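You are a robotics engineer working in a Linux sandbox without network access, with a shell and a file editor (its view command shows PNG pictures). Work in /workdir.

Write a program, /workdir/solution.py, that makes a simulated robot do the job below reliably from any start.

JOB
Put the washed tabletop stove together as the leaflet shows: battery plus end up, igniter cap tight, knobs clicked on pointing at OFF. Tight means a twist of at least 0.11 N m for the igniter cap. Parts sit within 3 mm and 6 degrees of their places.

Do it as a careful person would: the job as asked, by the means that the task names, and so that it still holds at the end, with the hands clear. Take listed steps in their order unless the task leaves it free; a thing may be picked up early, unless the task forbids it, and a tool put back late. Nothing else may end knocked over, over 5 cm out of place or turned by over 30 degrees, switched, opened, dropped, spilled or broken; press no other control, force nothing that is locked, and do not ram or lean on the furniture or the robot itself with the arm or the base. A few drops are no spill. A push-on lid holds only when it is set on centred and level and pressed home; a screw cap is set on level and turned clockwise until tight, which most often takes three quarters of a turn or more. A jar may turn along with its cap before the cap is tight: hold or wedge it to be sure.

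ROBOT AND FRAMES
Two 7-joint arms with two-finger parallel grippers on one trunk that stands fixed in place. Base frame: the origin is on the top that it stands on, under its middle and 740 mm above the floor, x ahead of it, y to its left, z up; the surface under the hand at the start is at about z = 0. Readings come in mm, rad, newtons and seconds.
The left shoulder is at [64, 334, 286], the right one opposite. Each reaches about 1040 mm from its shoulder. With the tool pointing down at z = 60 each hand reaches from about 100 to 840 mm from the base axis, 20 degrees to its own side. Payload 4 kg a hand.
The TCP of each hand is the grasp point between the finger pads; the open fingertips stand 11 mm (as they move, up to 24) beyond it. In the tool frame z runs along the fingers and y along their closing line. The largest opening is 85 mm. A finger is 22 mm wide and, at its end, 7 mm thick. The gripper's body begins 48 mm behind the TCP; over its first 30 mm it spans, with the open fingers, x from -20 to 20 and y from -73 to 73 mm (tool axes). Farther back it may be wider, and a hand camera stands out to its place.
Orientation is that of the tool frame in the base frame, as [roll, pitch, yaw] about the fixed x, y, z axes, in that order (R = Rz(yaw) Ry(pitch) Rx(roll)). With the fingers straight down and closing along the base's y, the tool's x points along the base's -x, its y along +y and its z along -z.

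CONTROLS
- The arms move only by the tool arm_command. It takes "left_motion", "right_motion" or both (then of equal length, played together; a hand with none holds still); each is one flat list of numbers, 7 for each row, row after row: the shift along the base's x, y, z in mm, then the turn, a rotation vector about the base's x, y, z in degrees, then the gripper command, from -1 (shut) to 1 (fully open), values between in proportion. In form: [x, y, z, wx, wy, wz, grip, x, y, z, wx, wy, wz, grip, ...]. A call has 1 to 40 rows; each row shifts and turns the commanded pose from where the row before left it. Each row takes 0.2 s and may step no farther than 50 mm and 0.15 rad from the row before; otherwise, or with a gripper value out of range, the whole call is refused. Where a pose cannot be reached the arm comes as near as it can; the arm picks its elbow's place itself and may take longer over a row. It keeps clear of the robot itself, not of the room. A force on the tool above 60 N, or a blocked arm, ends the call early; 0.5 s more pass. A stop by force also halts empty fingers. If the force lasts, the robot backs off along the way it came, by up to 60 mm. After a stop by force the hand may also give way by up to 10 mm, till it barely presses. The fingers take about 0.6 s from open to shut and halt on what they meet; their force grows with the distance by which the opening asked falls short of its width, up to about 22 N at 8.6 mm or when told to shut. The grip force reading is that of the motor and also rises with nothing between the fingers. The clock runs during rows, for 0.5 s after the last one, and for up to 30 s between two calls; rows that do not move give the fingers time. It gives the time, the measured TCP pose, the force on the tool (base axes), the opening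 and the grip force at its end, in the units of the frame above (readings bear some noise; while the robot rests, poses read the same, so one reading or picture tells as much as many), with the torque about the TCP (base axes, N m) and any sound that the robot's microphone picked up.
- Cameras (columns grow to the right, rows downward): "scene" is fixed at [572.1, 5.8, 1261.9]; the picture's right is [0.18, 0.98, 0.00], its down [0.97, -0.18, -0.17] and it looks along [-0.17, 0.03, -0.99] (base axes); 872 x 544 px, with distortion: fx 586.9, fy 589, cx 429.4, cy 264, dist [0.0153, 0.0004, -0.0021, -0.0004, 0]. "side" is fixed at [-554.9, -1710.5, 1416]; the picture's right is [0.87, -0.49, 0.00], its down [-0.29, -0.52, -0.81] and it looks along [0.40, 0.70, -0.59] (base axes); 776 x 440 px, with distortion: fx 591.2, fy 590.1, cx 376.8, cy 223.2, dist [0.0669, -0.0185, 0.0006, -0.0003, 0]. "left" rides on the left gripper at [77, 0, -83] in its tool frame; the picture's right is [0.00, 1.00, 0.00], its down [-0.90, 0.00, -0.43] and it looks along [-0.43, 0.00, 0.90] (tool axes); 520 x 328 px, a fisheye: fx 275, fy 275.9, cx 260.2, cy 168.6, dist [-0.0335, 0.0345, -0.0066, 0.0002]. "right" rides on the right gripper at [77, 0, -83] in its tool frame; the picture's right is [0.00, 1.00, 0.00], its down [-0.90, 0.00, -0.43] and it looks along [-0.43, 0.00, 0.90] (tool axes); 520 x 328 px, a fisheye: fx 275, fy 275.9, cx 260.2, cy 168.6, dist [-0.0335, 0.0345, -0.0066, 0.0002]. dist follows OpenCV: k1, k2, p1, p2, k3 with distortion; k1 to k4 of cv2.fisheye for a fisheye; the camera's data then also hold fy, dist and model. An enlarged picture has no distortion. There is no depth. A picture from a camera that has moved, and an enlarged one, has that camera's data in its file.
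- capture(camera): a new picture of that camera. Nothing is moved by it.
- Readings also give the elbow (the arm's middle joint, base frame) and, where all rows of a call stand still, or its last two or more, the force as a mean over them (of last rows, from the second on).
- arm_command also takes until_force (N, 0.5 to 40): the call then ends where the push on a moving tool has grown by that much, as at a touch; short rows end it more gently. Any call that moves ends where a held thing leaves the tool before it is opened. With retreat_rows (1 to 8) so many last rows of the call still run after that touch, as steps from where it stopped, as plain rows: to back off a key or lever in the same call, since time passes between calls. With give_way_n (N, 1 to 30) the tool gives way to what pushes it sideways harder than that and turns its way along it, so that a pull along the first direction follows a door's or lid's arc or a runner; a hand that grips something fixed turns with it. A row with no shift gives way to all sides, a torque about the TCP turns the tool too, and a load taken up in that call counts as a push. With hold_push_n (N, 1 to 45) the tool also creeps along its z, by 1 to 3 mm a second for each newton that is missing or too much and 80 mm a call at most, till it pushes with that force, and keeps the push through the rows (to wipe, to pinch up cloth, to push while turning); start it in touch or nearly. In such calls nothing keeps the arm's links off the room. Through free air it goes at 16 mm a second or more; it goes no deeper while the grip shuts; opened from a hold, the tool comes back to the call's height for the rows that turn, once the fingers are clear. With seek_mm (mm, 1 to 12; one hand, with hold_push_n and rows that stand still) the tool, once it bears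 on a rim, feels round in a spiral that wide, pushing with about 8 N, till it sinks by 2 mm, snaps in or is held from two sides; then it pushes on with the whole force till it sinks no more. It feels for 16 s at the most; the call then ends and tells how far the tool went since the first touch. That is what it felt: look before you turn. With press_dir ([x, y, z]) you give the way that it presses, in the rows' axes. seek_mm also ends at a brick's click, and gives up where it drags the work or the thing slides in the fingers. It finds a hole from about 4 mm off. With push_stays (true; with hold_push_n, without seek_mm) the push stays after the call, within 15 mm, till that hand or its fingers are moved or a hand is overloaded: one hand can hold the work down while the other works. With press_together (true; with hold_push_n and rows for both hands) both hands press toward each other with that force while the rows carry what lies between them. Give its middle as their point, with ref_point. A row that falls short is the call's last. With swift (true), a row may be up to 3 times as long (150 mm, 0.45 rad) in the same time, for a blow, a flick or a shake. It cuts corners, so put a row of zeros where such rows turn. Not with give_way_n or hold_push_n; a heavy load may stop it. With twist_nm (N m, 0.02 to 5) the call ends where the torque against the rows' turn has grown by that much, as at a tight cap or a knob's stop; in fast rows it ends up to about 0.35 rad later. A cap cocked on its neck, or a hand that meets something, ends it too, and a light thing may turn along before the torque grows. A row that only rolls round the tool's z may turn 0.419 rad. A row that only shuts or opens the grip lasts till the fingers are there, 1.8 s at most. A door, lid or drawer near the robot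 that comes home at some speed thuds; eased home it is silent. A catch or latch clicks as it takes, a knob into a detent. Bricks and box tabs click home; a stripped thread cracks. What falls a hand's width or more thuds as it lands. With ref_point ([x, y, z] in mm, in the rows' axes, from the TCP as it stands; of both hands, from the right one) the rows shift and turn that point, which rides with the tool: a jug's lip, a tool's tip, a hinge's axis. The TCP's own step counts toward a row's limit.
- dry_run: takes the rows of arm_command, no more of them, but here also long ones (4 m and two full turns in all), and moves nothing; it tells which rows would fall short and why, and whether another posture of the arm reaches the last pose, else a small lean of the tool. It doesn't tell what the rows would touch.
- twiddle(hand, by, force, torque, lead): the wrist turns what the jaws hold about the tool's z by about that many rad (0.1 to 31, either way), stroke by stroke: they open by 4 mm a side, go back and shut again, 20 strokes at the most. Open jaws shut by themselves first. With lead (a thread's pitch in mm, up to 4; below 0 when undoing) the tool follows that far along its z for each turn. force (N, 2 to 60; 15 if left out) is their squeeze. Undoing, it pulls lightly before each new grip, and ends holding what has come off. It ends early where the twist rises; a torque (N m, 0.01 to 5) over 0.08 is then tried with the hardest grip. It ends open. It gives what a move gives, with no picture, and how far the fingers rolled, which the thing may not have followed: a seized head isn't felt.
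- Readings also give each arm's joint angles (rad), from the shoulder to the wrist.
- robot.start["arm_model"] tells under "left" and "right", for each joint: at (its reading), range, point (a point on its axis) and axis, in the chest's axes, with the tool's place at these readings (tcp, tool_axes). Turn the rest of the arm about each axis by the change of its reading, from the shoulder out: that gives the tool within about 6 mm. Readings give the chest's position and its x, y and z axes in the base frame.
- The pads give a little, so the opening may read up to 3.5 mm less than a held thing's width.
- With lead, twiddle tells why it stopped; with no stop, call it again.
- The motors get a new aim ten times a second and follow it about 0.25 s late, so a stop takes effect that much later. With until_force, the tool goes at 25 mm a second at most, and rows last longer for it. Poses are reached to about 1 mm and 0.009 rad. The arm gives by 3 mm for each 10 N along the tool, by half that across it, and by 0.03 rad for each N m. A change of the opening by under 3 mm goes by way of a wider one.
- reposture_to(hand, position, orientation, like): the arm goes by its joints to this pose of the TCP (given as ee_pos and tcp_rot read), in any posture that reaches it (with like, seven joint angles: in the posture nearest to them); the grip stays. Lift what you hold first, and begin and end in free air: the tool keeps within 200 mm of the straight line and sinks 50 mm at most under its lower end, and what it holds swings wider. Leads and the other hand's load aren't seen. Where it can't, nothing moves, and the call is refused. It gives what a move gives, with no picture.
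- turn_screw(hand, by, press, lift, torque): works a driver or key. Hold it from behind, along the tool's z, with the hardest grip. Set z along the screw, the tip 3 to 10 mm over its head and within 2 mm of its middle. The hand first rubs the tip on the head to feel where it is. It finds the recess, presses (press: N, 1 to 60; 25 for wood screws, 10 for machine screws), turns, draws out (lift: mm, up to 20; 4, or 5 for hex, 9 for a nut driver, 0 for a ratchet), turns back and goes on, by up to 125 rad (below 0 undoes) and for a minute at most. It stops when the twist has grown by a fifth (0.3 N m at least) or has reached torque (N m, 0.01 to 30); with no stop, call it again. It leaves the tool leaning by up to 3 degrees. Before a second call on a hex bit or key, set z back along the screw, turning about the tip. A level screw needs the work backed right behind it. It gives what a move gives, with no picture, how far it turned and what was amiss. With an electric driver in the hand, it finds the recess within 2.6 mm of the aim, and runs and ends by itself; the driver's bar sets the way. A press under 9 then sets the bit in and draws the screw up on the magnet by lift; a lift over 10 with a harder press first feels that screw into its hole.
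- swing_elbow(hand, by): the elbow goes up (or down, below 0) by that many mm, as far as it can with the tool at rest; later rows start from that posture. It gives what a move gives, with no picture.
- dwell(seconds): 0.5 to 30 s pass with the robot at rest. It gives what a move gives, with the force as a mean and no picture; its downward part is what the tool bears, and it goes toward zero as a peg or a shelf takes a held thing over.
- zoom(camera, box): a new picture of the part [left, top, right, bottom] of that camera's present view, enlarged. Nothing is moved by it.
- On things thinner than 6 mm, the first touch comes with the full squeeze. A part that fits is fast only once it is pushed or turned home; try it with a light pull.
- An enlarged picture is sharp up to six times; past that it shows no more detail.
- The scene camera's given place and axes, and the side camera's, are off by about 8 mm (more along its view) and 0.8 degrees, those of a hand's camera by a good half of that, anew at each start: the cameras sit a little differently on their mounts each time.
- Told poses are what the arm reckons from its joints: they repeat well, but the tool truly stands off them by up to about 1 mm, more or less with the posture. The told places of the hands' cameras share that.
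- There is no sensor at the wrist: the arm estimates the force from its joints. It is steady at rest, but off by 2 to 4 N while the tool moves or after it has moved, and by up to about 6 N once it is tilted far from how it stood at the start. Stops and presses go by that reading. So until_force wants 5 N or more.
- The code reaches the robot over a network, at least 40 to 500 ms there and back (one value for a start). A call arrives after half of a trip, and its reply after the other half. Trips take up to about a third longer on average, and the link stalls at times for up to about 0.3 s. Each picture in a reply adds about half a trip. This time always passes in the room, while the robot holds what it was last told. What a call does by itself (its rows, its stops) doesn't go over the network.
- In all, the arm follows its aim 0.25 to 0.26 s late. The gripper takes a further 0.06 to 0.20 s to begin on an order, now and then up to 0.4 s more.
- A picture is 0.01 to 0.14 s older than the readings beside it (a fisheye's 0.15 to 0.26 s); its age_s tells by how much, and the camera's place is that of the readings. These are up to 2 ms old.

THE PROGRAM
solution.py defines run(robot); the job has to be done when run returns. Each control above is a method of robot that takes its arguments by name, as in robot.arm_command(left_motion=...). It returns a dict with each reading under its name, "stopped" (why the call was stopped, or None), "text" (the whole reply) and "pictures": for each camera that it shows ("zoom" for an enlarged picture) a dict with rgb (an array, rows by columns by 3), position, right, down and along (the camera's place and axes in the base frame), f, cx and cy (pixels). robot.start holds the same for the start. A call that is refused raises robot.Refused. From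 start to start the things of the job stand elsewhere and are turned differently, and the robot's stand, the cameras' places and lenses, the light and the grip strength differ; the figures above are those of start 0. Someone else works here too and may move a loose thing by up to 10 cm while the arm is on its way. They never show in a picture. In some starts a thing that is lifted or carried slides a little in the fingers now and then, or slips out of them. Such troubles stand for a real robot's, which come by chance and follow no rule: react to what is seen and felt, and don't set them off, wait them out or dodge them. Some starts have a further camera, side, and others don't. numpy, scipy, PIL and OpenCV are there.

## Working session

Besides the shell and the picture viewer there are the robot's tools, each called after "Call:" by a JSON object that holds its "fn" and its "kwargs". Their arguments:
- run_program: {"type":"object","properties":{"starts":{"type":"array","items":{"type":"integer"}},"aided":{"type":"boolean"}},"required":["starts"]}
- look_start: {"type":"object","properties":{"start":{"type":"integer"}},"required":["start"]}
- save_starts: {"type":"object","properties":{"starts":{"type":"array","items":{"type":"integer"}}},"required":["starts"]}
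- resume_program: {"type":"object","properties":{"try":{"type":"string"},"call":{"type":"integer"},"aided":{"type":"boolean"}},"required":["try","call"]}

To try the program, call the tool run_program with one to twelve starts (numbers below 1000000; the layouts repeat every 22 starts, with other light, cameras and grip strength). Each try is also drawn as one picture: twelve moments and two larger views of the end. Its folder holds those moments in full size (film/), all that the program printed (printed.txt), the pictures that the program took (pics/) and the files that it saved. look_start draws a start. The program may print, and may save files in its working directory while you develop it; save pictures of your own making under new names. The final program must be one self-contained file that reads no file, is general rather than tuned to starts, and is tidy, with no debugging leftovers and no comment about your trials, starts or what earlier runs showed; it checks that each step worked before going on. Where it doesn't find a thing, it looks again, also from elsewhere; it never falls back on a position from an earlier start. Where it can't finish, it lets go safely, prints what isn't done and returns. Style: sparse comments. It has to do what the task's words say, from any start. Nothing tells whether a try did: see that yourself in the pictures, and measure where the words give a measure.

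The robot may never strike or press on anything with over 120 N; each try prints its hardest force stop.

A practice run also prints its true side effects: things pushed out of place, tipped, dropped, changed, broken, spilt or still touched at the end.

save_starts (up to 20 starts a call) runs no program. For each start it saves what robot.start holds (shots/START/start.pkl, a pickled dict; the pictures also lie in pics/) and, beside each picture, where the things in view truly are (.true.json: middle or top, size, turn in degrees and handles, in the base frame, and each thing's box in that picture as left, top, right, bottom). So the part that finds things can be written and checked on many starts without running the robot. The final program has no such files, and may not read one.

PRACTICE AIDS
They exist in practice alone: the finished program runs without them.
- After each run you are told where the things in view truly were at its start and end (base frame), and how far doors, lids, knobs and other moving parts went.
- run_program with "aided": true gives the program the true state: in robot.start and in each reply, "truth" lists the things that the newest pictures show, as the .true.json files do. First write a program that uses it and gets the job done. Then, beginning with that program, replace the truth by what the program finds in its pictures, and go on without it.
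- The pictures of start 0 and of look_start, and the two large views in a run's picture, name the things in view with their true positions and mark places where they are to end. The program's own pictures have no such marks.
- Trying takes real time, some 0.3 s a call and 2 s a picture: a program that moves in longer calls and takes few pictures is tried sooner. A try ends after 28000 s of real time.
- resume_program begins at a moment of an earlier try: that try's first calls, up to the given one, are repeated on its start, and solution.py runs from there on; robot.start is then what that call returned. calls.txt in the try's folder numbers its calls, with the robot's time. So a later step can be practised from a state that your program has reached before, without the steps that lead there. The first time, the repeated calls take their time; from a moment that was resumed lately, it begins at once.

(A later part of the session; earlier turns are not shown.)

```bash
            gains = covers @ (self.unseen * visible * self.promise())
            best = gains.argmax()
            if gains[best] < 1.5:
                return
            self.take_in(self.scene.zoom(pixels[best] - half, pixels[best] + half), trust)
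            self.unseen &= ~(covers[best] & visible)

    def promise(self):
        """How likely each cell is to hold a part: they lie near one another."""
        spots = [t.middle() for t in self.room.things if t.kind != 'leaflet'] or [CELLS.mean(0)]
        nearest = norm(CELLS[:, None] - np.array(spots), axis=2).min(1)
        free = np.all([t.distance(CELLS) > 15 for t in (self.room.mast, self.room.pillars, *self.room.things)], 0)
        return free * (0.1 + ramp(nearest, 380, 180))

    def look_from_elsewhere(self, trust):
        """Moves the arm that uncovers most for the scene camera, or sees most with its own."""
        wanted, options = self.unseen * self.promise(), []
        for arm, azimuth, radius, twist in product(self.arms, range(-90, 111, 15), (350, 480), (0, -140, 140)):
            tool = arm.polar_pose(arm.side * azimuth, radius, 230, twist)
            balls = [arm.link_balls(arm.posture(tool)), carried(tool, hand_balls(85)), self.other(arm).balls()]
            pixels = self.cameras[arm].pixels(CELLS, tool) / self.cameras[arm].size
            own = ((pixels > [0.16, 0.42]) & (pixels < [0.84, 0.92])).all(1) & (arm in self.calibrated)
            gain = wanted @ (own | self.open_cells(balls))
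            options.append((gain * (1 - abs(twist) / 700), wanted @ own, own, arm, tool))
        for gain, own_gain, own, arm, tool in sorted(options, key=lambda option: -option[0]):
            if gain > 0.3 and self.room.gap(carried(tool, hand_balls(85))) > 10 and self.route(arm, tool):
                arm.width = 85
                self.travel(arm, tool)
                if own_gain > 0.3:
                    self.take_in(self.cameras[arm].zoom((0, 70), self.cameras[arm].size), trust)
                    self.unseen &= ~own
                return True
        return False

    def survey(self, done):
        for trust, width in ((0.6, 800), (0.5, 560)):
            for _ in range(8):
                self.scan(done, trust, width)
                if done() or not self.look_from_elsewhere(trust):
                    break
            if done():
                return True
            self.unseen[:] = True
        return False

    def calibrate(self, arm):
        """Finds how the hand's camera sits, and the stove's exact pose, from three views of a burner."""
        camera, options, views = self.cameras[arm], [], []
        for burner in BURNERS:
            x, y, _ = carried(self.stove.pose, [*burner, 0])
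            azimuth = bearing(np.array([x, y]) - arm.shoulder[:2])
            first = 1 if wrap(heading_of(arm.tool) - azimuth) > 0 else -1
            tools = [shift(x, y, z) @ turn('z', azimuth + first * twist) @ DOWN
                     for z, twist in ((170, 95), (150, 0), (150, -85))]
            gap = min(self.room.gap(carried(tool, hand_balls(85))) for tool in tools)
            options.append((max(map(arm.strain, tools)) + ramp(gap, 20, 0) + apart(tools[0], arm.tool) / 4000, tools))
        arm.width = 85
        for tool in min(options, key=lambda option: option[0])[1]:
            if self.route(arm, tool):
                self.travel(arm, tool)
                views.append(camera.zoom(camera.size * [0.17, 0.12], camera.size * [0.83, 1]))
        if len(views) < 2:
            return
        stove = Thing('stove', self.stove.pose.copy())
        stove.pose[2, 3] = 0
        spot = min((stove.pose @ shift(*burner) for burner in BURNERS), key=lambda pose: apart(pose, arm.tool))
        sightings = [(view, b.pose[:2, 3]) for view in views for b in find(view, 'burner', [spot], 55,
                     spread=(10, 10, 8, 0.01, 0.01, 0.01))[:1] if b.score > 0.4]
        if len(sightings) < 2:
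            return
        terms = np.vstack([np.c_[np.eye(2), -view.holder[:2, :2]] for view, _ in sightings])
        solved = np.linalg.lstsq(terms, np.concatenate([xy for _, xy in sightings]), rcond=None)[0]
        stove.pose = shift(*(solved[:2] - spot[:2, 3])) @ stove.pose
        told, camera.mount = camera.mount, shift(*solved[2:]) @ camera.mount
        for slack in (7, 4, 2):
            fit(views, [stove], (10, 10, 0.01, 0.01, 0.01, 2), slack, camera_spread=(5, 5, 7, 0.5, 0.5, 0.5))
        if min(appraise(view, stove) for view in views) < 0.4:
            camera.mount = told
            return
        if not self.calibrated:
            self.align_scene(stove.pose)
        self.calibrated.append(arm)

    def align_scene(self, stove_pose):
        """Corrects the scene camera by the stove's true pose, and with it all that it has found."""
        before = self.scene.mount
        pivot, seen = stove_pose[:3, 3] - before[:3, 3], self.stove.pose[:3, 3] - before[:3, 3]
        tip = np.degrees(np.cross(seen, pivot) / norm(seen) / norm(pivot))
        self.scene.mount = nudged(before, np.r_[pivot * (1 - norm(seen) / norm(pivot)), tip])
        self.stove.pose = stove_pose
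        for slack in (6, 3):
            fit([self.stove.view], [self.stove], (1e-3,) * 6, slack, camera_spread=(8, 8, 12, 0.8, 0.8, 0.8))
        for thing in self.room.things:
            if thing is not self.stove and thing.view:
                height, upright = thing.middle()[2], turn('z', -yaw_of(thing.pose)) @ thing.pose
                thing.pose = self.scene.mount @ inv(before) @ thing.pose
                middle = thing.view.onto_level(thing.middle(), height)
                thing.pose = turn('z', yaw_of(thing.pose)) @ upright
                thing.pose = shift(*(middle - thing.middle())) @ thing.pose

    def find_everything(self):
        self.untangle()
        if not self.survey(lambda: self.stove):
            raise Trouble('the stove is not to be seen')
        self.find_leaflet()
        for arm in self.arms * 2:
            if arm not in self.calibrated:
                self.scan(lambda: not self.missing(0.7), 0.6)
                self.calibrate(arm)
        if not self.calibrated:
            raise Trouble('the hand cameras do not show the stove')
        self.survey(lambda: not self.missing())
E
cat > dev/p5_job.py <<'E'


# ---------------------------------------------------------------- the job

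Part = namedtuple('Part', 'width spare tip period entry')
Grasp = namedtuple('Grasp', 'tool opening cost')
Plan = namedtuple('Plan', 'cost arm part grasp goal')

# Width between the pads, spare opening, height of the fingertips, turn that changes nothing, way down onto the seat.
PARTS = {
    'drip pan': Part(5, 12, 6, 0, 26), 'burner head': Part(52, 12, 7, 360, 20), 'flame ring': Part(50, 12, 2.5, 0, 7),
    'burner cap': Part(52, 12, 3, 0, 8), 'pan support': Part(6, 14, 48, 90, 48), 'wok ring': Part(9, 14, 5, 90, 10),
    'battery': Part(14, 16, 36, 0, 38), 'igniter cap': Part(32, 12, 11, 0, 18), 'bezel': Part(46, 12, 2, 0, 20),
    'knob': Part(9, 14, 15, 360, 12),
}
STEPS = [(kind, shift(*spot, z)) for kind, spots, z in (
    ('drip pan', BURNERS[::-1], DECK), ('burner head', BURNERS, 73), ('flame ring', BURNERS, 93),
    ('burner cap', BURNERS, 100), ('pan support', BURNERS[::-1], DECK), ('wok ring', BURNERS[:1], 120),
    ('battery', [TUBE], 52), ('igniter cap', [TUBE], 78), ('bezel', STEMS, DECK), ('knob', STEMS, 77.5),
) for spot in spots]
HOVER = 65


def grip_frames(kind):
    """Where on an upright part the fingers can close; x points to the camera's side."""
    if kind == 'drip pan':
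        return [turn('z', a) @ shift(60) @ turn('z', side) for a in range(0, 360, 20) for side in (90, -90)]
    if kind == 'wok ring':
        return [turn('z', a + b) @ shift(56) @ turn('z', side) for a in AXES for b in (-22, 22) for side in (90, -90)]
    if kind == 'pan support':
        return [turn('z', a) @ shift(43) @ turn('z', side) for a in DIAGONALS for side in (0, 180)]
    if kind == 'knob':
        return [turn('z', a) for a in (90, -90)]
    return [turn('z', a) for a in range(0, 360, 15) if kind != 'burner head' or abs(wrap(a, 180)) > 35]


def grasps(part):
    """Tool poses in the part's frame. The hand may lean about its closing line."""
    rule, lying = PARTS[part.kind], abs(part.pose[2, 2]) < 0.5
    if lying:
        x, y, _ = carried(part.pose, [0, 0, 0.7 * part.shape.height])
        low = max(1.5, part.middle()[2] - 6)
        frames = [inv(part.pose) @ shift(x, y, low) @ turn('z', bearing(part.pose[:3, 2]) + a) for a in (0, 180)]
    else:
        flip = shift(z=part.shape.height) @ DOWN if part.pose[2, 2] < 0 else shift()
        frames = [flip @ frame @ shift(z=rule.tip) for frame in grip_frames(part.kind)]
    leans = (0, 12, -12, 22, -22, 32, -32, 42, -42) if part.pose[2, 2] > 0.5 else (0, 45, -45, 55, -35, 62)
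    options = []
    for lean, spare in product(leans, (rule.spare, 5)):
        corner = -8 * np.clip(lean / 35, -1, 1)
        hand = (shift(z=3 + (8 - abs(corner)) * np.sin(np.radians(abs(lean)))) @ turn('y', -lean) @ DOWN
                @ shift(-corner, 0, 3 - tip_length(rule.width)))
        cost = abs(lean) / 35 + (rule.spare - spare) / 16
        options += [Grasp(frame @ hand, rule.width + spare, cost) for frame in frames]
    return options


def alike(pose, period):
    return [pose @ turn('z', a) for a in range(0, 360, period or 15)]


def nearest_alike(pose, period, reference):
    angle = step_between(shift(), inv(pose) @ reference)[5]
    return pose @ turn('z', angle - wrap(angle, period) if period else angle)


class Job(Workplace):
    def effort(self, arm, tool, opening, part):
        """How awkward it is to have the hand there and to leave upwards; infinite where it cannot be."""
        strain = max(arm.strain(tool), arm.strain(shift(z=0.7 * HOVER) @ tool))
        if strain > 1:
            return np.inf
        balls = carried(tool, hand_balls(opening))
        body = np.vstack([balls[balls[:, 3] > 14], arm.link_balls(arm.posture(tool))]) + [0, 0, 0, 2]
        above = [carried(shift(z=z), body[:-13]) for z in (30, 60)]
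        gap = min(self.room.gap(np.vstack([balls, body, *above]), [part]), (body[:, 2] - body[:, 3]).min())
        return np.inf if gap < 0 else strain ** 2 + 1.5 * ramp(gap, 6, 0) ** 2 + 0.04 * abs(arm.posture(tool)[6])

    def plans(self, part, goals, upright=False):
        """Ways to bring the part to one of the goals (pose, cost), the easiest first."""
        known, plans = {}, []

        def effort(arm, tool, opening):
            key = arm, opening, np.round(tool + 0.0013, 2).tobytes()
            if key not in known:
                known[key] = self.effort(arm, tool, opening, part)
            return known[key]

        for arm, grasp in product(self.calibrated, sorted(grasps(part), key=lambda g: g.cost)):
            if len(plans) > 12 and grasp.cost > min(plan.cost for plan in plans) + 0.3:
                continue
            cost = grasp.cost + effort(arm, part.pose @ grasp.tool, grasp.opening)
            if cost < np.inf:
                release = PARTS[part.kind].width + 6
                ends = [(extra + effort(arm, goal @ grasp.tool, release), goal) for goal, extra in goals
                        if tilt_of(goal @ grasp.tool) > (175 if upright else 133)]
                plans += [Plan(cost + extra, arm, part, grasp, goal)
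                          for extra, goal in sorted(ends, key=lambda end: end[0])[:2] if extra < np.inf]
        return sorted(plans, key=lambda plan: plan.cost)

    def rehearsed(self, plans):
        """The first plan whose carrying part has a free way."""
        for plan in plans[:40]:
            arm, part, rule = plan.arm, plan.part, PARTS[plan.part.kind]
            start = part.pose @ plan.grasp.tool
            balls = np.vstack([hand_balls(rule.width), load_balls(part.shape, inv(plan.grasp.tool))])
            if plan_route(self.room, arm, arm.posture(start), start,
                          shift(z=rule.entry + 15) @ plan.goal @ plan.grasp.tool, balls, [part]):
                return plan
        return None

    def seat_plans(self, part, seat):
        goals = [(goal, 0) for goal in alike(self.stove.pose @ seat, PARTS[part.kind].period)]
        if part.kind == 'battery':
            goals = [(shift(z=z) @ goal, z / 30) for goal, _ in goals for z in (6, 13, 20)]
        return self.plans(part, goals, upright=part.kind in ('knob', 'igniter cap'))

    def free_spots(self, part):
        """Roomy places on the table, within the area where the parts were found."""
        room = np.min([t.distance(CELLS + [0, 0, z]) for z in (0, 60, 150) for t in
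                       (self.room.mast, self.room.pillars, *self.room.things)], 0) - part.shape.reach
        inside = np.array([cv2.pointPolygonTest(self.area, (x, y), True) for x, y, _ in CELLS])
        reach = np.min([abs(norm(CELLS[:, :2] - arm.shoulder[:2], axis=1) - 420) for arm in self.calibrated], 0)
        cost = ramp(room, 50, 15) + reach / 150 + abs(CELLS[:, 1]) / 400
        spots = []
        for i in np.argsort(cost):
            if room[i] > 15 and inside[i] > 10 and all(norm(CELLS[i, :2] - spot[:2, 3]) > 80 for spot in spots):
                spots.append(shift(*CELLS[i, :2]))
        return spots[:6]

    def relay_plan(self, part, seat=None):
        """A way to set the part down where it can be taken again for its seat."""
        for spot in self.free_spots(part):
            goals = [(goal, 0) for goal in alike(spot, 30)]
            if part.pose[2, 2] < -0.5:
                goals = [(goal @ shift(-25, 0, 7) @ turn('y', 90), 0) for goal, _ in goals]
            elif seat is not None:
                turns = goals if PARTS[part.kind].period == 360 else goals[:1]
                onward = [self.seat_plans(Thing(part.kind, goal), seat)[:1] for goal, _ in turns]
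                goals = [(goal, plans[0].cost) for (goal, _), plans in zip(goals, onward * 12) if plans]
            plan = self.rehearsed(self.plans(part, goals))
            if plan:
                return plan
        return None

    def next_move(self, kind, seat):
        """A plan and whether it ends on the seat; if not, it shifts the part or a neighbour that is in the way."""
        loose = [t for t in self.room.things if t.kind in PARTS and not t.fitted]
        parts = [t for t in loose if t.kind == kind]
        parts = [t for t in parts if t.middle()[2] > DECK] or parts
        plans = sorted((plan for part in parts for plan in self.seat_plans(part, seat)), key=lambda plan: plan.cost)
        plan = self.rehearsed(plans)
        if plan:
            return plan, True
        for part in parts:
            neighbours = sorted((t for t in loose if t is not part), key=lambda t: t.distance(part.middle()))
            for other in [part] + [t for t in neighbours[:2] if t.distance(part.middle()) < part.shape.reach + 40]:
                plan = self.relay_plan(other, seat if other is part else None)
                if plan:
                    return plan, False
        raise Trouble(f'no hand can get at the {kind}')

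    def near(self, part, distance):
        return [t for t in self.room.things if t is not part and t.kind != 'leaflet'
                and t.distance(part.middle()) < part.shape.reach + distance]

    def spot_again(self, view, thing, reach):
        """Updates the thing's pose from a close view; False if it isn't there."""
        spread = ON_LEVEL if thing.middle()[2] < DECK else (3, 3, 3, 4, 4, 10)
        found = find(view, thing.kind, [thing.pose], reach, 1, self.near(thing, 60), spread)
        if not found or found[0].score < 0.42:
            return False
        period = PARTS[thing.kind].period if thing.kind in PARTS else 0
        thing.pose = nearest_alike(found[0].pose, period, thing.pose)
        return True

    def pick(self, plan):
        _, arm, part, grasp, _ = plan
        rule = PARTS[part.kind]
        arm.width = grasp.opening
        tool = part.pose @ grasp.tool
        self.travel(arm, self.raised(arm, tool, HOVER))
        view = self.cameras[arm].look(surroundings(part, 28))
        expected = part.pose
        if not self.spot_again(view, part, 22):
            self.room.things.remove(part)
            raise Trouble(f'the {part.kind} is no longer where it was')
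        for other in self.near(part, 35):
            if other.kind != 'stove' and not other.fitted and view.inside(other.middle()):
                self.spot_again(view, other, 6)
        tool = part.pose @ grasp.tool
        if abs(step_between(expected, part.pose)).max() > 12 or self.effort(arm, tool, grasp.opening, part) == np.inf:
            return False
        arm.glide(shift(z=HOVER - 15) @ tool, shift(z=max(30, part.shape.height - rule.tip + 5)) @ tool, mm=20, rest=1)
        arm.glide(tool, mm=5, until_force=8)
        if arm.tool[2, 3] > tool[2, 3] + 2.5:
            raise Trouble(f'the fingers met something at the {part.kind}')
        arm.grip(0)
        if abs(arm.opening - rule.width) > 3.5:
            arm.grip(grasp.opening)
            raise Trouble(f'the fingers missed the {part.kind}')
        self.held = arm, part, inv(arm.tool) @ part.pose
        arm.glide(shift(z=PARTS[part.kind].entry + 10 if part.middle()[2] > DECK else 24) @ arm.tool, mm=12)
        self.check_hold()
        return True

    def raised(self, arm, tool, height):
        return next((shift(z=z) @ tool for z in np.linspace(height, 0, 8) if arm.strain(shift(z=z) @ tool) < 1.1), tool)

    def check_hold(self):
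        arm, part, grip = self.held
        part.pose = arm.tool @ grip
        if arm.opening < max(2, PARTS[part.kind].width - 7):
            raise Trouble(f'the {part.kind} slipped out of the fingers')

    def sight_load(self, view):
        """Measures how the part lies in the fingers, where it may have slid."""
        arm, part, grip = self.held
        part.pose = arm.tool @ grip
        pads = arm.tool @ shift(z=tip_length(arm.opening) - 6)
        slid = [pads @ shift(x, 0, z) @ turn('y', pitch) @ inv(pads) @ part.pose
                for x, z, pitch in product(np.arange(-12, 12.1, 1.5), np.arange(-4.5, 12.1, 1.5), range(-24, 25, 3))]
        edges = moved_edges(inv(part.pose), view.own_edges(part))
        options = []
        for pose in [part.pose, *best_poses(view, slid, edges[::len(edges) // 120 + 1], blur=0.7)[:12:4]]:
            option = Thing(part.kind, pose)
            fit([view], [option], (2, 2, 1.5, 2, 2, 3), 2.5)
            option.score = appraise(view, option) + (0.04 if not options else 0)
            options.append(option)
        best = max(options, key=lambda option: option.score)
        if best.score < 0.35:
            raise Trouble(f'the {part.kind} does not lie in the fingers as it should')
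        part.pose = best.pose
        self.held = arm, part, inv(arm.tool) @ part.pose

    def sight_stove(self, view, part):
        """The stove's pose as this view has it, which cancels the arm's own small error there."""
        group = [Thing(t.kind, t.pose) for t in self.room.things if t is self.stove or t.fitted]
        group.sort(key=lambda t: t.kind != 'stove')
        fit([view], group, (0.7, 0.7, 0.3, 0.01, 0.01, 0.05), 1.8, [part])
        return group[0].pose

    def lower(self, plan, seat):
        """Carries the held part to its goal and lowers it till it bears; gives how far short it stays."""
        arm, part, grip = self.held
        rule, goal = PARTS[part.kind], plan.goal
        entry = rule.entry if seat is not None else 8
        self.travel(arm, self.raised(arm, shift(z=entry + 5) @ goal @ inv(grip), 20), part)
        self.check_hold()
        view = self.cameras[arm].look(np.vstack([surroundings(part, 10), surroundings(Thing(part.kind, goal), 22)]))
        self.sight_load(view)
        if seat is not None:
            goal = self.sight_stove(view, part) @ inv(self.stove.pose) @ goal
        tool = nearest_alike(goal, rule.period, part.pose) @ inv(self.held[2])
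        arm.glide(shift(z=entry + 4) @ tool, mm=12, rest=2)
        arm.glide(shift(z=entry + 1) @ tool, shift(z=-1.5) @ tool, mm=4.5, until_force=8)
        self.check_hold()
        if seat is not None and arm.tool[2, 3] - tool[2, 3] > SHORT_OF_HOME.get(part.kind, 1.8):
            arm.rows([np.zeros(6)] * 3, hold_push_n=10, seek_mm=3, press_dir=[0, 0, -1])
            self.check_hold()
        return arm.tool[2, 3] - tool[2, 3]

    def let_go(self):
        arm, part, grip = self.held
        part.pose, self.held = arm.tool @ grip, None
        arm.grip(arm.opening + 8)
        arm.glide(shift(z=15) @ arm.tool, self.raised(arm, arm.tool, HOVER), mm=25, rest=2)

    def click_on(self, arm):
        arm.rows([np.zeros(6)] * 8, hold_push_n=25)

    def screw_on(self, arm):
        arm.call('twiddle', hand=arm.name, by=12, force=20, torque=0.2, lead=2)

    def is_seated(self, arm, part, seat):
        view = self.cameras[arm].look(surroundings(part, 25))
        home = nearest_alike(self.sight_stove(view, part) @ seat, PARTS[part.kind].period, part.pose)
        others, options = self.near(part, 60), [Thing(part.kind, home), Thing(part.kind, part.pose)]
        for option in options:
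            fit([view], [option], (1, 1, 1, 1.5, 1.5, 5), 2, others)
            option.score = appraise(view, option, others)
        best = options[options[1].score > options[0].score + 0.05]
        part.pose = best.pose
        off = step_between(home, best.pose)
        return best.score > 0.4 and norm(off[:3]) < 2.2 and norm(off[3:5]) < 3.5 and (
            abs(off[5]) < 4 or not PARTS[part.kind].period)

    def attempt(self, kind, seat):
        if self.missing():
            self.unseen[:] = True
            self.survey(lambda: not self.missing())
        plan, final = self.next_move(kind, seat)
        if not self.pick(plan):
            return False
        self.lower(plan, seat if final else None)
        if final and kind == 'knob':
            self.click_on(plan.arm)
        if final and kind == 'igniter cap':
            self.screw_on(plan.arm)
        self.let_go()
        if final and self.is_seated(plan.arm, plan.part, seat):
            plan.part.pose = nearest_alike(self.stove.pose @ seat, PARTS[kind].period, plan.part.pose)
            plan.part.fitted, plan.part.score = True, 9
        return plan.part.fitted

    def work(self):
        self.held = None
        self.find_everything()
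        self.area = cv2.convexHull(np.float32([t.middle()[:2] for t in self.room.things if t.kind != 'leaflet']))
        for kind, seat in STEPS:
            for _ in range(3):
                if self.attempt(kind, seat):
                    break


SHORT_OF_HOME = {'knob': 6, 'igniter cap': 10}


def run(robot):
    Job(robot).work()
E
python3 - <<'E'
s=open('/workdir/dev/p1_geom.py').read()
s=s.replace("from functools import lru_cache","from collections import namedtuple\nfrom functools import lru_cache")
open('/workdir/dev/p1_geom.py','w').write(s)
s=open('/workdir/dev/p3_arm.py').read()
s=s.replace("""ROW_MM, ROW_DEGREES = 45, 8.4
""","""ROW_MM, ROW_DEGREES = 45, 8.4
Route = namedtuple('Route', 'legs swept')
""").replace("    return legs, q, np.vstack(swept)","    return Route(legs, np.vstack(swept))")
s=s.replace('''    Gives legs of poses, with the elbow to be swung back up between them, the joint angles at the end
    and the space swept, or None.
''','''    Gives legs of poses, with the elbow to be put back on top between them, and the space swept; or None.
''')
s=s.replace('''def headroom(''','''def load_balls(shape, pose):
    """Balls that cover the footprint of a held part."""
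    size = min(shape.radius, 9)
    rings = [around(r, z, int(r / 3) + 1) for r in np.arange(shape.radius - size, -0.1, -28)
             for z in {size, max(size, shape.height - size)}]
    return carried(pose, np.insert(np.vstack(rings), 3, size, axis=1))


def headroom(''')
s=s.replace('''        corner = np.array([600.0, 402.0])
        for t in self.things:
            corner = np.maximum(corner, carried(t.pose, t.shape.edges()[:, :3])[:, :2].max(0) + 20)
        return corner

    def wall_gap(self, balls):
        return (self.far_corner() - balls[:, :2] - balls[:, 3:]).min()

    def gap(self, balls, skip=()):
        gaps = [self.wall_gap(balls)]
        for t in [self.mast, self.pillars] + self.things:
''','''        self.corner = np.array([600.0, 402.0])
        for t in self.things:
            self.corner = np.maximum(self.corner, carried(t.pose, t.shape.edges()[:, :3])[:, :2].max(0) + margin)

    def gap(self, balls, skip=(), among=None):
        gaps = [(self.corner - balls[:, :2] - balls[:, 3:]).min()]
        for t in among or [self.mast, self.pillars] + self.things:
''').replace("    def far_corner(self):","    def place_walls(self, margin):")
s=s.replace('''Shape([(60, y, 0, 52, 0, 345) for y in (-330, 330)]))
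''','''Shape([(60, y, 0, 52, 0, 345) for y in (-330, 330)]))
        self.place_walls(0)
''')
s=s.replace('''    corner = room.far_corner()

    def gap(spheres, obstacles):
        return min([(corner - spheres[:, :2] - spheres[:, 3:]).min()]
                   + [(t.distance(spheres[:, :3]) - spheres[:, 3]).min() for t in obstacles])
''','''
    def gap(spheres, obstacles):
        return room.gap(spheres, among=obstacles)
''')
open('/workdir/dev/p3_arm.py','w').write(s)
s=open('/workdir/dev/p4_scene.py').read()
s=s.replace('''                    self.note(self.in_holder(view, thing))
''','''                    self.note(self.in_holder(view, thing))
        if self.area is None:
            self.room.place_walls(25 if self.calibrated else 0)
''').replace("self.stove, self.calibrated = None, []","self.stove, self.area, self.calibrated = None, None, []")
s=s.replace('''        self.survey(lambda: not self.missing())
''','''        self.room.place_walls(25)
        self.survey(lambda: not self.missing())
        self.area = cv2.convexHull(np.float32([t.middle()[:2] for t in self.room.things if t.kind != 'leaflet']))
''').replace('''            for x, y in product((15, 100), (-20, 20))]
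''','''            for x, y in product((15, 100), (-20, 20))]
        self.room.place_walls(0)
''')
open('/workdir/dev/p4_scene.py','w').write(s)
s=open('/workdir/dev/p5_job.py').read()
s=s.replace("""        self.area = cv2.convexHull(np.float32([t.middle()[:2] for t in self.room.things if t.kind != 'leaflet']))
""","")
open('/workdir/dev/p5_job.py','w').write(s)
E
cat > dev/build.sh <<'E'
cd /workdir; cat dev/p1_geom.py dev/p2_vision.py dev/p3_arm.py dev/p4_scene.py dev/p5_job.py > dev/clean.py
if [ -n "$1" ]; then cat dev/clean.py "$@" > solution.py; else cp dev/clean.py solution.py; fi
E
cat > dev/plan_test.py <<'E'
import sys,time,numpy as np
sys.path.insert(0,'/workdir/dev')
from mock import *
m=load('/workdir/dev/clean.py');np.set_printoptions(precision=2,suppress=True,linewidth=170)
N={'tabletop stove':'stove','knob bezel':'bezel','stove knob':'knob'}
import os
EX=pickle.load(open('/workdir/dev/layouts.pkl','rb')) if os.path.exists('/workdir/dev/layouts.pkl') else {}
class V:
    def inside(s,p): return False
m.Camera.look=lambda s,p:V()
class J(m.Job):
    def find_everything(s):
        if s.n in EX: s.room.things=[m.Thing(k,p) for k,p in EX[s.n]]
        else:
          for t in s.robot.start['truth']:
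            P=m.shift(*t['centre'][:2])@m.turn('z',t['yaw'])
            if t['tilt']: P=P@m.turn('z',-90)@m.shift(-25,0,7)@m.turn('y',90)
            s.room.things.append(m.Thing(N.get(t['name'],t['name']),P))
          st=s.room.of_kind('stove')[0];back=m.carried(st.pose,st.shape.marks[:,:3])[:,0].max()
          s.room.things.append(m.Thing('leaflet',m.shift(max(back+25,520),st.pose[1,3])@m.turn('y',-60)))
        for t in s.room.things: t.score=1
        s.stove=s.room.of_kind('stove')[0];s.room.place_walls(25);s.calibrated=s.arms;s.untangle()
        s.area=m.cv2.convexHull(np.float32([t.middle()[:2] for t in s.room.things if t.kind!='leaflet']))
    def missing(s,trust=0): return []
    def spot_again(s,*a): return True
    def sight_load(s,v): pass
    def sight_stove(s,v,p): return s.stove.pose
    def is_seated(s,*a): return True
    def click_on(s,*a): pass
    def screw_on(s,*a): pass
    def check_all(s): pass
    def pick(s,plan):
        s.robot.hold=m.PARTS[plan.part.kind].width
        T=plan.part.pose@plan.grasp.tool;lean=180-m.tilt_of(T)
        s.log.append('%s%s:%s%.1f%s%s'%('' if plan.goal[2,3]>20 else '**',plan.part.kind.split()[-1][:3],plan.arm.name[0].upper(),plan.cost,'/%d'%round(lean) if lean>1 else '','n' if plan.grasp.opening-s.robot.hold<8 else ''))
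        return super().pick(plan)
for n in (map(int,sys.argv[1:]) if sys.argv[1:] else range(22)):
    r=Mock(m,n);j=J(r);j.n=n;j.log=[];t0=time.time();j.held=None;j.find_everything()
    try:
        for kind,seat in m.STEPS:
            if not [t for t in j.room.of_kind(kind) if not t.fitted]: continue
            for _ in range(4):
                if j.attempt(kind,seat): break
            else: j.log.append('FAIL')
    except m.Trouble as e: j.log.append('TROUBLE %s'%e)
    print(n,'t=%d cpu=%d repos=%d'%(r.rd['time_s'],time.time()-t0,r.repos),' '.join(j.log),flush=True)
E
sed -i "s/s.rd\[h+'_opening'\]=(r\[6\]+1)\*42.5/s.rd[h+'_opening']=(r[6]+1)*42.5 or s.hold/" dev/mock.py
bash dev/build.sh; (OMP_NUM_THREADS=1 timeout 550 python3 dev/plan_test.py 0 1 2 3 4 5 6 7 8 9 10 > /tmp/a.txt 2>&1 & OMP_NUM_THREADS=1 timeout 550 python3 dev/plan_test.py 11 12 13 14 15 16 17 18 19 20 21 > /tmp/b.txt 2>&1; wait; cat /tmp/a.txt /tmp/b.txt | uniq | cut -c1-330 | head -80)
```

```text
0 t=0 cpu=2 repos=0 TROUBLE no hand can get at the drip pan
1 t=0 cpu=4 repos=0 TROUBLE no hand can get at the drip pan
2 t=0 cpu=0 repos=0 TROUBLE no hand can get at the drip pan
3 t=0 cpu=2 repos=0 TROUBLE no hand can get at the drip pan
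4 t=0 cpu=9 repos=0 TROUBLE no hand can get at the drip pan
5 t=0 cpu=0 repos=0 TROUBLE no hand can get at the drip pan
6 t=0 cpu=7 repos=0 TROUBLE no hand can get at the drip pan
7 t=0 cpu=0 repos=0 TROUBLE no hand can get at the drip pan
8 t=0 cpu=6 repos=0 TROUBLE no hand can get at the drip pan
9 t=0 cpu=0 repos=0 TROUBLE no hand can get at the drip pan
10 t=0 cpu=4 repos=0 TROUBLE no hand can get at the drip pan
11 t=0 cpu=5 repos=0 TROUBLE no hand can get at the drip pan
12 t=0 cpu=0 repos=0 TROUBLE no hand can get at the drip pan
13 t=6 cpu=9 repos=1 TROUBLE no hand can get at the drip pan
14 t=0 cpu=4 repos=0 TROUBLE no hand can get at the drip pan
15 t=0 cpu=4 repos=0 TROUBLE no hand can get at the drip pan
16 t=0 cpu=0 repos=0 TROUBLE no hand can get at the drip pan
17 t=0 cpu=3 repos=0 TROUBLE no hand can get at the drip pan
18 t=0 cpu=3 repos=0 TROUBLE no hand can get at the drip pan
19 t=6 cpu=10 repos=1 TROUBLE no hand can get at the drip pan
20 t=0 cpu=6 repos=0 TROUBLE no hand can get at the drip pan
21 t=0 cpu=4 repos=0 TROUBLE no hand can get at the drip pan
```

```bash
cd /workdir; ls; ls dev; wc -l dev/p*.py; cat dev/build.sh; cat dev/p1_geom.py
```

```text
dev
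pics
runs
shots
solution.py
start0
build.sh
clean.py
e1.py
e2.py
e3.py
kin0.py
lib0.py
m1.py
m2.py
m3.py
m4.py
m5.py
meas.py
mock.py
mont.py
ov.py
p1.pkl
p1_geom.py
p2_vision.py
p3_arm.py
p4_scene.py
p5_job.py
plan_test.py
t1.py
t2.py
t3.py
t4.py
tr.py
vt.py
  272 dev/p1_geom.py
  314 dev/p2_vision.py
  269 dev/p3_arm.py
  286 dev/p4_scene.py
  319 dev/p5_job.py
   46 dev/plan_test.py
 1506 total
cd /workdir; cat dev/p1_geom.py dev/p2_vision.py dev/p3_arm.py dev/p4_scene.py dev/p5_job.py > dev/clean.py
if [ -n "$1" ]; then cat dev/clean.py "$@" > solution.py; else cp dev/clean.py solution.py; fi
"""Puts the washed tabletop stove together in the order of its leaflet.

Lengths are in mm, angles in degrees (joints in rad), poses are 4 x 4 matrices in the base frame.
"""
from collections import namedtuple
from functools import lru_cache
from itertools import product

import cv2
import numpy as np
from numpy.linalg import inv, norm
from scipy.spatial.transform import Rotation


# ---------------------------------------------------------------- poses

def shift(x=0.0, y=0.0, z=0.0):
    pose = np.eye(4)
    pose[:3, 3] = x, y, z
    return pose


def turn(axis, degrees):
    i, j = {'x': (1, 2), 'y': (2, 0), 'z': (0, 1)}[axis]
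    c, s = np.cos(np.radians(degrees)), np.sin(np.radians(degrees))
    pose = np.eye(4)
    pose[i, i], pose[i, j], pose[j, i], pose[j, j] = c, -s, s, c
    return pose


def pose_of(position, axes):
    pose = shift(*position)
    pose[:3, :3] = axes
    return pose


def nudged(pose, step):
    """The pose after a shift and a rotation vector about its own origin, both in base axes."""
    return pose_of(pose[:3, 3] + step[:3], cv2.Rodrigues(np.radians(step[3:]))[0] @ pose[:3, :3])


def step_between(a, b):
    return np.r_[b[:3, 3] - a[:3, 3], Rotation.from_matrix(b[:3, :3] @ a[:3, :3].T).as_rotvec(degrees=True)]


def carried(pose, points):
    """Moves rows of x, y, z; further columns (a radius) stay."""
    out = np.array(points, float)
    out[..., :3] = out[..., :3] @ pose[:3, :3].T + pose[:3, 3]
    return out


def wrap(angle, period=360):
    return (angle + period / 2) % period - period / 2


def bearing(vector):
    return np.degrees(np.arctan2(vector[1], vector[0]))


def yaw_of(pose):
    return bearing(pose[:3, 1]) - 90


def tilt_of(pose):
    return np.degrees(np.arccos(np.clip(pose[2, 2], -1, 1)))


def apart(a, b):
    return norm(a[:2, 3] - b[:2, 3])


def around(radius, z, count=24):
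    a = np.linspace(0, 2 * np.pi, count, endpoint=False)
    return np.c_[radius * np.cos(a), radius * np.sin(a), np.full(count, z)]


# ---------------------------------------------------------------- shapes

def circle(radius, z, x=0.0, y=0.0):
    """Edges are rows of a point and its tangent."""
    unit = around(1, 0, int(np.clip(2.5 * radius, 20, 100)))
    return np.c_[unit * radius + [x, y, z], -unit[:, 1], unit[:, 0], unit[:, 2]]


def outline(*corners, spacing=2.0):
    parts = []
    for a, b in zip(np.array(corners[:-1], float), np.array(corners[1:], float)):
        count = int(max(3, norm(b - a) / spacing))
        t = np.linspace(0, 1, count + 2)[1:-1, None]
        parts.append(np.c_[a + t * (b - a), np.tile((b - a) / norm(b - a), (count, 1))])
    return np.vstack(parts)


def rectangle(x0, x1, y0, y1, z, spacing=2.0):
    return outline((x0, y0, z), (x1, y0, z), (x1, y1, z), (x0, y1, z), (x0, y0, z), spacing=spacing)


def moved_edges(pose, edges):
    return np.c_[carried(pose, edges[:, :3]), edges[:, 3:] @ pose[:3, :3].T]


class Shape:
    """A body of upright tubes (x, y, bore, radius, z0, z1) and boxes (yaw, x0, x1, y0, y1, z0, z1).

    Rims, sides and paints look the same at any yaw; marks and mark paints show the yaw.
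    """

    def __init__(self, tubes=(), boxes=(), rims=(), marks=(), sides=(), paints=(), mark_paints=()):
        self.tubes = np.array(tubes, float).reshape(-1, 6)
        self.boxes = np.array(boxes, float).reshape(-1, 7)
        self.rims = np.vstack([np.zeros((0, 6)), *rims])
        self.marks = np.vstack([np.zeros((0, 6)), *marks])
        self.sides, self.paints, self.mark_paints = sides, list(paints), list(mark_paints)
        reach = np.r_[np.hypot(*self.tubes[:, :2].T) + self.tubes[:, 3],
                      np.hypot(abs(self.boxes[:, 1:3]).max(1), abs(self.boxes[:, 3:5]).max(1))]
        self.radius = reach.max(initial=0)
        self.height = np.r_[self.tubes[:, 5], self.boxes[:, 6]].max(initial=0)
        self.reach = np.hypot(self.radius, self.height / 2 - self.boxes[:, 5].min(initial=0)) + 2

    def distance(self, points):
        x, y, z = (points[..., i, None] for i in range(3))
        cx, cy, bore, radius, z0, z1 = self.tubes.T
        r = np.hypot(x - cx, y - cy)
        to_tubes = [np.maximum(r - radius, np.where(bore > 0, bore, -1e3) - r), np.maximum(z0 - z, z - z1)]
        yaw, x0, x1, y0, y1, z0, z1 = self.boxes.T
        c, s = np.cos(np.radians(yaw)), np.sin(np.radians(yaw))
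        u, v = c * x + s * y, c * y - s * x
        to_boxes = [np.maximum(x0 - u, u - x1), np.maximum(y0 - v, v - y1), np.maximum(z0 - z, z - z1)]
        signed = [norm(np.maximum(d, 0), axis=0) + np.minimum(np.max(d, axis=0), 0) for d in (to_tubes, to_boxes)]
        return np.concatenate(signed, -1).min(-1, initial=1e3)

    def edges(self, eye=(0, 0), marks=True):
        parts = [self.rims, self.marks] if marks else [self.rims]
        for x, y, radius, z0, z1 in self.sides:
            towards = np.arctan2(eye[1] - y, eye[0] - x)
            spread = np.arccos(radius / max(radius, np.hypot(eye[0] - x, eye[1] - y)))
            for a in (towards - spread, towards + spread):
                foot = x + radius * np.cos(a), y + radius * np.sin(a)
                parts.append(outline((*foot, z0), (*foot, z1), spacing=2.5))
        return np.vstack(parts)


class Thing:
    def __init__(self, kind, pose, shape=None):
        self.kind, self.pose, self.shape = kind, pose, shape or SHAPES[kind]
        self.score, self.view, self.fitted = 0.0, None, False

    def distance(self, points):
        return self.shape.distance(carried(inv(self.pose), points))

    def middle(self):
        return carried(self.pose, [0, 0, self.shape.height / 2])


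DECK = 68.0
BURNERS = ((-105, 30), (105, 30))
STEMS = ((-105, -90), (105, -90))
TUBE = (0, -90)
AXES, DIAGONALS = (0, 90, 180, 270), (45, 135, 225, 315)
PEGS = [carried(shift(*burner) @ turn('z', 45), [r, side, 0])[:2]
        for burner in BURNERS for r in (-78, 78) for side in (-6.6, 6.6)]


def spokes(angles, radii, z):
    return np.array([carried(turn('z', a), [r, 0, z]) for a in angles for r in radii])


SHAPES = {
    'drip pan': Shape(
        [(0, 0, 31, 61.6, 0, 4), (0, 0, 58, 62, 2, 16)],
        rims=[circle(62, 16), circle(61.6, 0), circle(31, 4), circle(31, 0)],
        paints=[('glossy', np.vstack([around(38, 4), around(50, 4)]))]),
    'burner head': Shape(
        [(0, 0, 8.6, 25.9, 0, 20.3), (0, 0, 10.8, 15.9, 20.3, 25)],
        rims=[circle(25.9, 20.3), circle(25.9, 0), circle(10.85, 25), circle(15.9, 25), circle(8.6, 20.6)],
        marks=[outline((-5.1, -25.4, 20.3), (-5.1, -18, 20.3), (5.1, -18, 20.3), (5.1, -25.4, 20.3), spacing=1)],
        paints=[('grey', around(22, 20.3)), ('grey', around(13, 25))]),
    'flame ring': Shape(
        [(0, 0, 17, 25, 0, 13)],
        rims=[circle(25, 13), circle(25, 0), circle(17.65, 13), circle(17, 0)],
        paints=[('brass', around(21.3, 13))]),
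    'burner cap': Shape(
        [(0, 0, 0, 25.8, 6.3, 11.5), (0, 0, 0, 24, 6.3, 12), (0, 0, 0, 16, 0, 6.3)],
        rims=[circle(25.8, 11.3), circle(25.7, 6.3)],
        paints=[('glossy', np.vstack([around(20, 12), around(6, 12)]))]),
    'pan support': Shape(
        [(0, 0, 63.8, 71.1, 0, 8)],
        [(a, r0, r1, -2.8, 2.8, z0, z1) for a in DIAGONALS
         for r0, r1, z0, z1 in ((30.5, 75.5, 50, 59.6), (67.5, 75.5, 0, 59), (67.5, 84, 0, 8.5))],
        rims=[circle(71.1, 7.8), circle(63.8, 7.8), circle(71.1, 0), circle(63.8, 0)],
        marks=[moved_edges(turn('z', a), e) for a in DIAGONALS
               for e in (rectangle(30.5, 74.7, -2.7, 2.7, 59.4, spacing=3), rectangle(78, 83.2, -2.7, 2.7, 8.4))],
        paints=[('dark', around(67.5, 8, 48))], mark_paints=[('dark', spokes(DIAGONALS, range(34, 74, 5), 60))]),
    'wok ring': Shape(
        [(0, 0, 52, 60, 0, 17)],
        [(a, r0, r1, -2.9, 2.9, z0, z1) for a in AXES for r0, r1, z0, z1 in ((54, 61, 17, 28), (58, 65, 28, 40))],
        rims=[circle(60.1, 17.1), circle(52, 17.1), circle(60.1, 0), circle(52, 0)],
        marks=[moved_edges(turn('z', a), e) for a in AXES
               for e in (rectangle(61, 65.7, -2.9, 2.9, 40), outline((60, -2.9, 17), (65.7, -2.9, 39.3)),
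                         outline((60, 2.9, 17), (65.7, 2.9, 39.3)))],
        paints=[('dark', around(56, 17, 48))], mark_paints=[('dark', spokes(AXES, (62, 63.5, 65), 40))]),
    'battery': Shape(
        [(0, 0, 0, 7, 0, 48.3), (0, 0, 0, 2.6, 48.3, 50)],
        rims=[circle(6.95, 48.3), circle(7, 34), circle(7, 0), circle(2.6, 50)], sides=[(0, 0, 7, 0, 48)],
        paints=[('green', np.vstack([around(7, z, 12) for z in (5, 12, 19, 25, 30)])),
                ('bare', np.vstack([around(7, 39, 12), around(7, 45, 12), around(5, 48.3, 12)]))]),
    'holder': Shape(
        [(0, 0, 0, 20, 0, 4), (0, 0, 7.7, 11.5, 4, 18)],
        rims=[circle(20, 4), circle(11.5, 18), circle(7.7, 17)],
        paints=[('grey', around(16, 4))]),
    'igniter cap': Shape(
        [(0, 0, 0, 16, 0, 27.5), (0, 0, 0, 10, 27.5, 30)],
        rims=[circle(15.9, 27.4), circle(15.9, 0), circle(10, 29.6)], sides=[(0, 0, 16.45, 3, 24)],
        paints=[('red', around(6, 30)), ('dark', around(13.3, 27.5))]),
    'bezel': Shape(
        [(0, 0, 8.7, 23, 0, 9)],
        rims=[circle(23, 9), circle(9.6, 9)],
        paints=[('mirror', around(16, 9))]),
    'knob': Shape(
        [(0, 0, 0, 18, 0, 12), (0, 0, 0, 17, 12, 13)], [(0, -4.3, 4.3, -16.8, 16.8, 12, 27.7)],
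        rims=[circle(17, 12.9), circle(18, 0)], sides=[(0, 0, 18, 0, 11)],
        marks=[rectangle(-1.4, 1.4, 2.9, 15.2, 28.1, spacing=0.8), rectangle(-4.15, 4.15, -16.7, 16.7, 27.5)],
        paints=[('red', around(13, 13))], mark_paints=[('pale', spokes([90], range(5, 14), 28.1))]),
    'burner': Shape(
        [(0, 0, 0, 30, DECK, 72), (0, 0, 0, 8, DECK, 90)],
        rims=[circle(29, 73), circle(30, DECK), circle(6, 91)], sides=[(0, 0, 8, 73, 88)],
        paints=[('pale', around(19, 73))]),
    'stove': Shape(
        [t for x, y in BURNERS for t in ((x, y, 0, 30, DECK, 72), (x, y, 0, 8, DECK, 90),
                                         (x, y - 22.5, 0, 2.5, DECK, 92))]
        + [t for x, y in STEMS for t in ((x, y, 0, 8, DECK, 77), (x, y, 0, 3, DECK, 86))]
        + [(*TUBE, 8, 11, DECK, 90)],
        [(0, -210, 210, -125, 125, 0, DECK)],
        marks=[rectangle(-210, 210, -125, 125, DECK, spacing=8), circle(11, 90, *TUBE), circle(11, DECK, *TUBE)]
        + [circle(r, z, x, y) for x, y in BURNERS for r, z in ((28.5, 73), (30, DECK), (6, 91), (8, 73))]
        + [circle(r, z, x, y) for x, y in STEMS for r, z in ((8, DECK), (7, 77.4), (2, 87))]
        + [circle(2.6, DECK, x, y)[::2] for x, y in PEGS],
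        sides=[(x, y, 8, 73, 88) for x, y in BURNERS] + [(x, y, 3, 78, 85) for x, y in STEMS]
        + [(*TUBE, 11, DECK, 90)]),
    'leaflet': Shape(boxes=[(0, 0, 297, -210, 210, -4, 0)], marks=[rectangle(0, 297, -210, 210, 0, spacing=8)]),
}


# ---------------------------------------------------------------- the hand

DOWN = turn('x', 180)


def tip_length(width):
    """How far the fingertips stand beyond the TCP; they swing on a parallel linkage."""
    return np.sqrt(57.15 ** 2 - (width / 2 - 6.3) ** 2) - 33.2


@lru_cache(None)
def hand_balls(width):
    """Balls (x, y, z, radius) in the tool frame that cover fingers, body, camera and wrist."""
    tip, half = tip_length(width), width / 2
    finger = [(x, half + 3.7, tip - back, 3.7) for x in (-7.3, 0, 7.3) for back in (3.7, 10, 17, 26, 34)]
    finger += [(0, half + 7, tip - back, 7) for back in (14, 23, 32)]
    finger += [(x, half + 14, tip - 47, 13) for x in (-5, 5)]
    finger += [(0, 33 + half / 2, -66, 21), (0, 20 + 0.6 * half, -42, 15), (0, 17, -68, 21)]
    body = [(0, 0, -100, 42), (0, 0, -135, 46), (-45, 0, -135, 32), (55, 0, -110, 16), (82, 0, -94, 22)]
    wrist = [(50, y, -170, 32) for y in (-25, 25)] + [(0, 0, z, 52) for z in (-180, -225, -270, -310)]
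    return np.array([(x, side * y, z, r) for x, y, z, r in finger for side in (-1, 1)] + body + wrist, float)


def finger_shape(width):
    tip, half = tip_length(width), width / 2
    boxes = ((-11, 11, half, half + 7.5, tip - 38, tip), (-8, 8, half + 5, half + 15, tip - 40, tip - 7),
             (-14, 14, half, half + 26, -70, tip - 38), (-20, 20, 0, 60, -90, -50))
    return Shape(boxes=[(a, *box) for a in (0, 180) for box in boxes])
```

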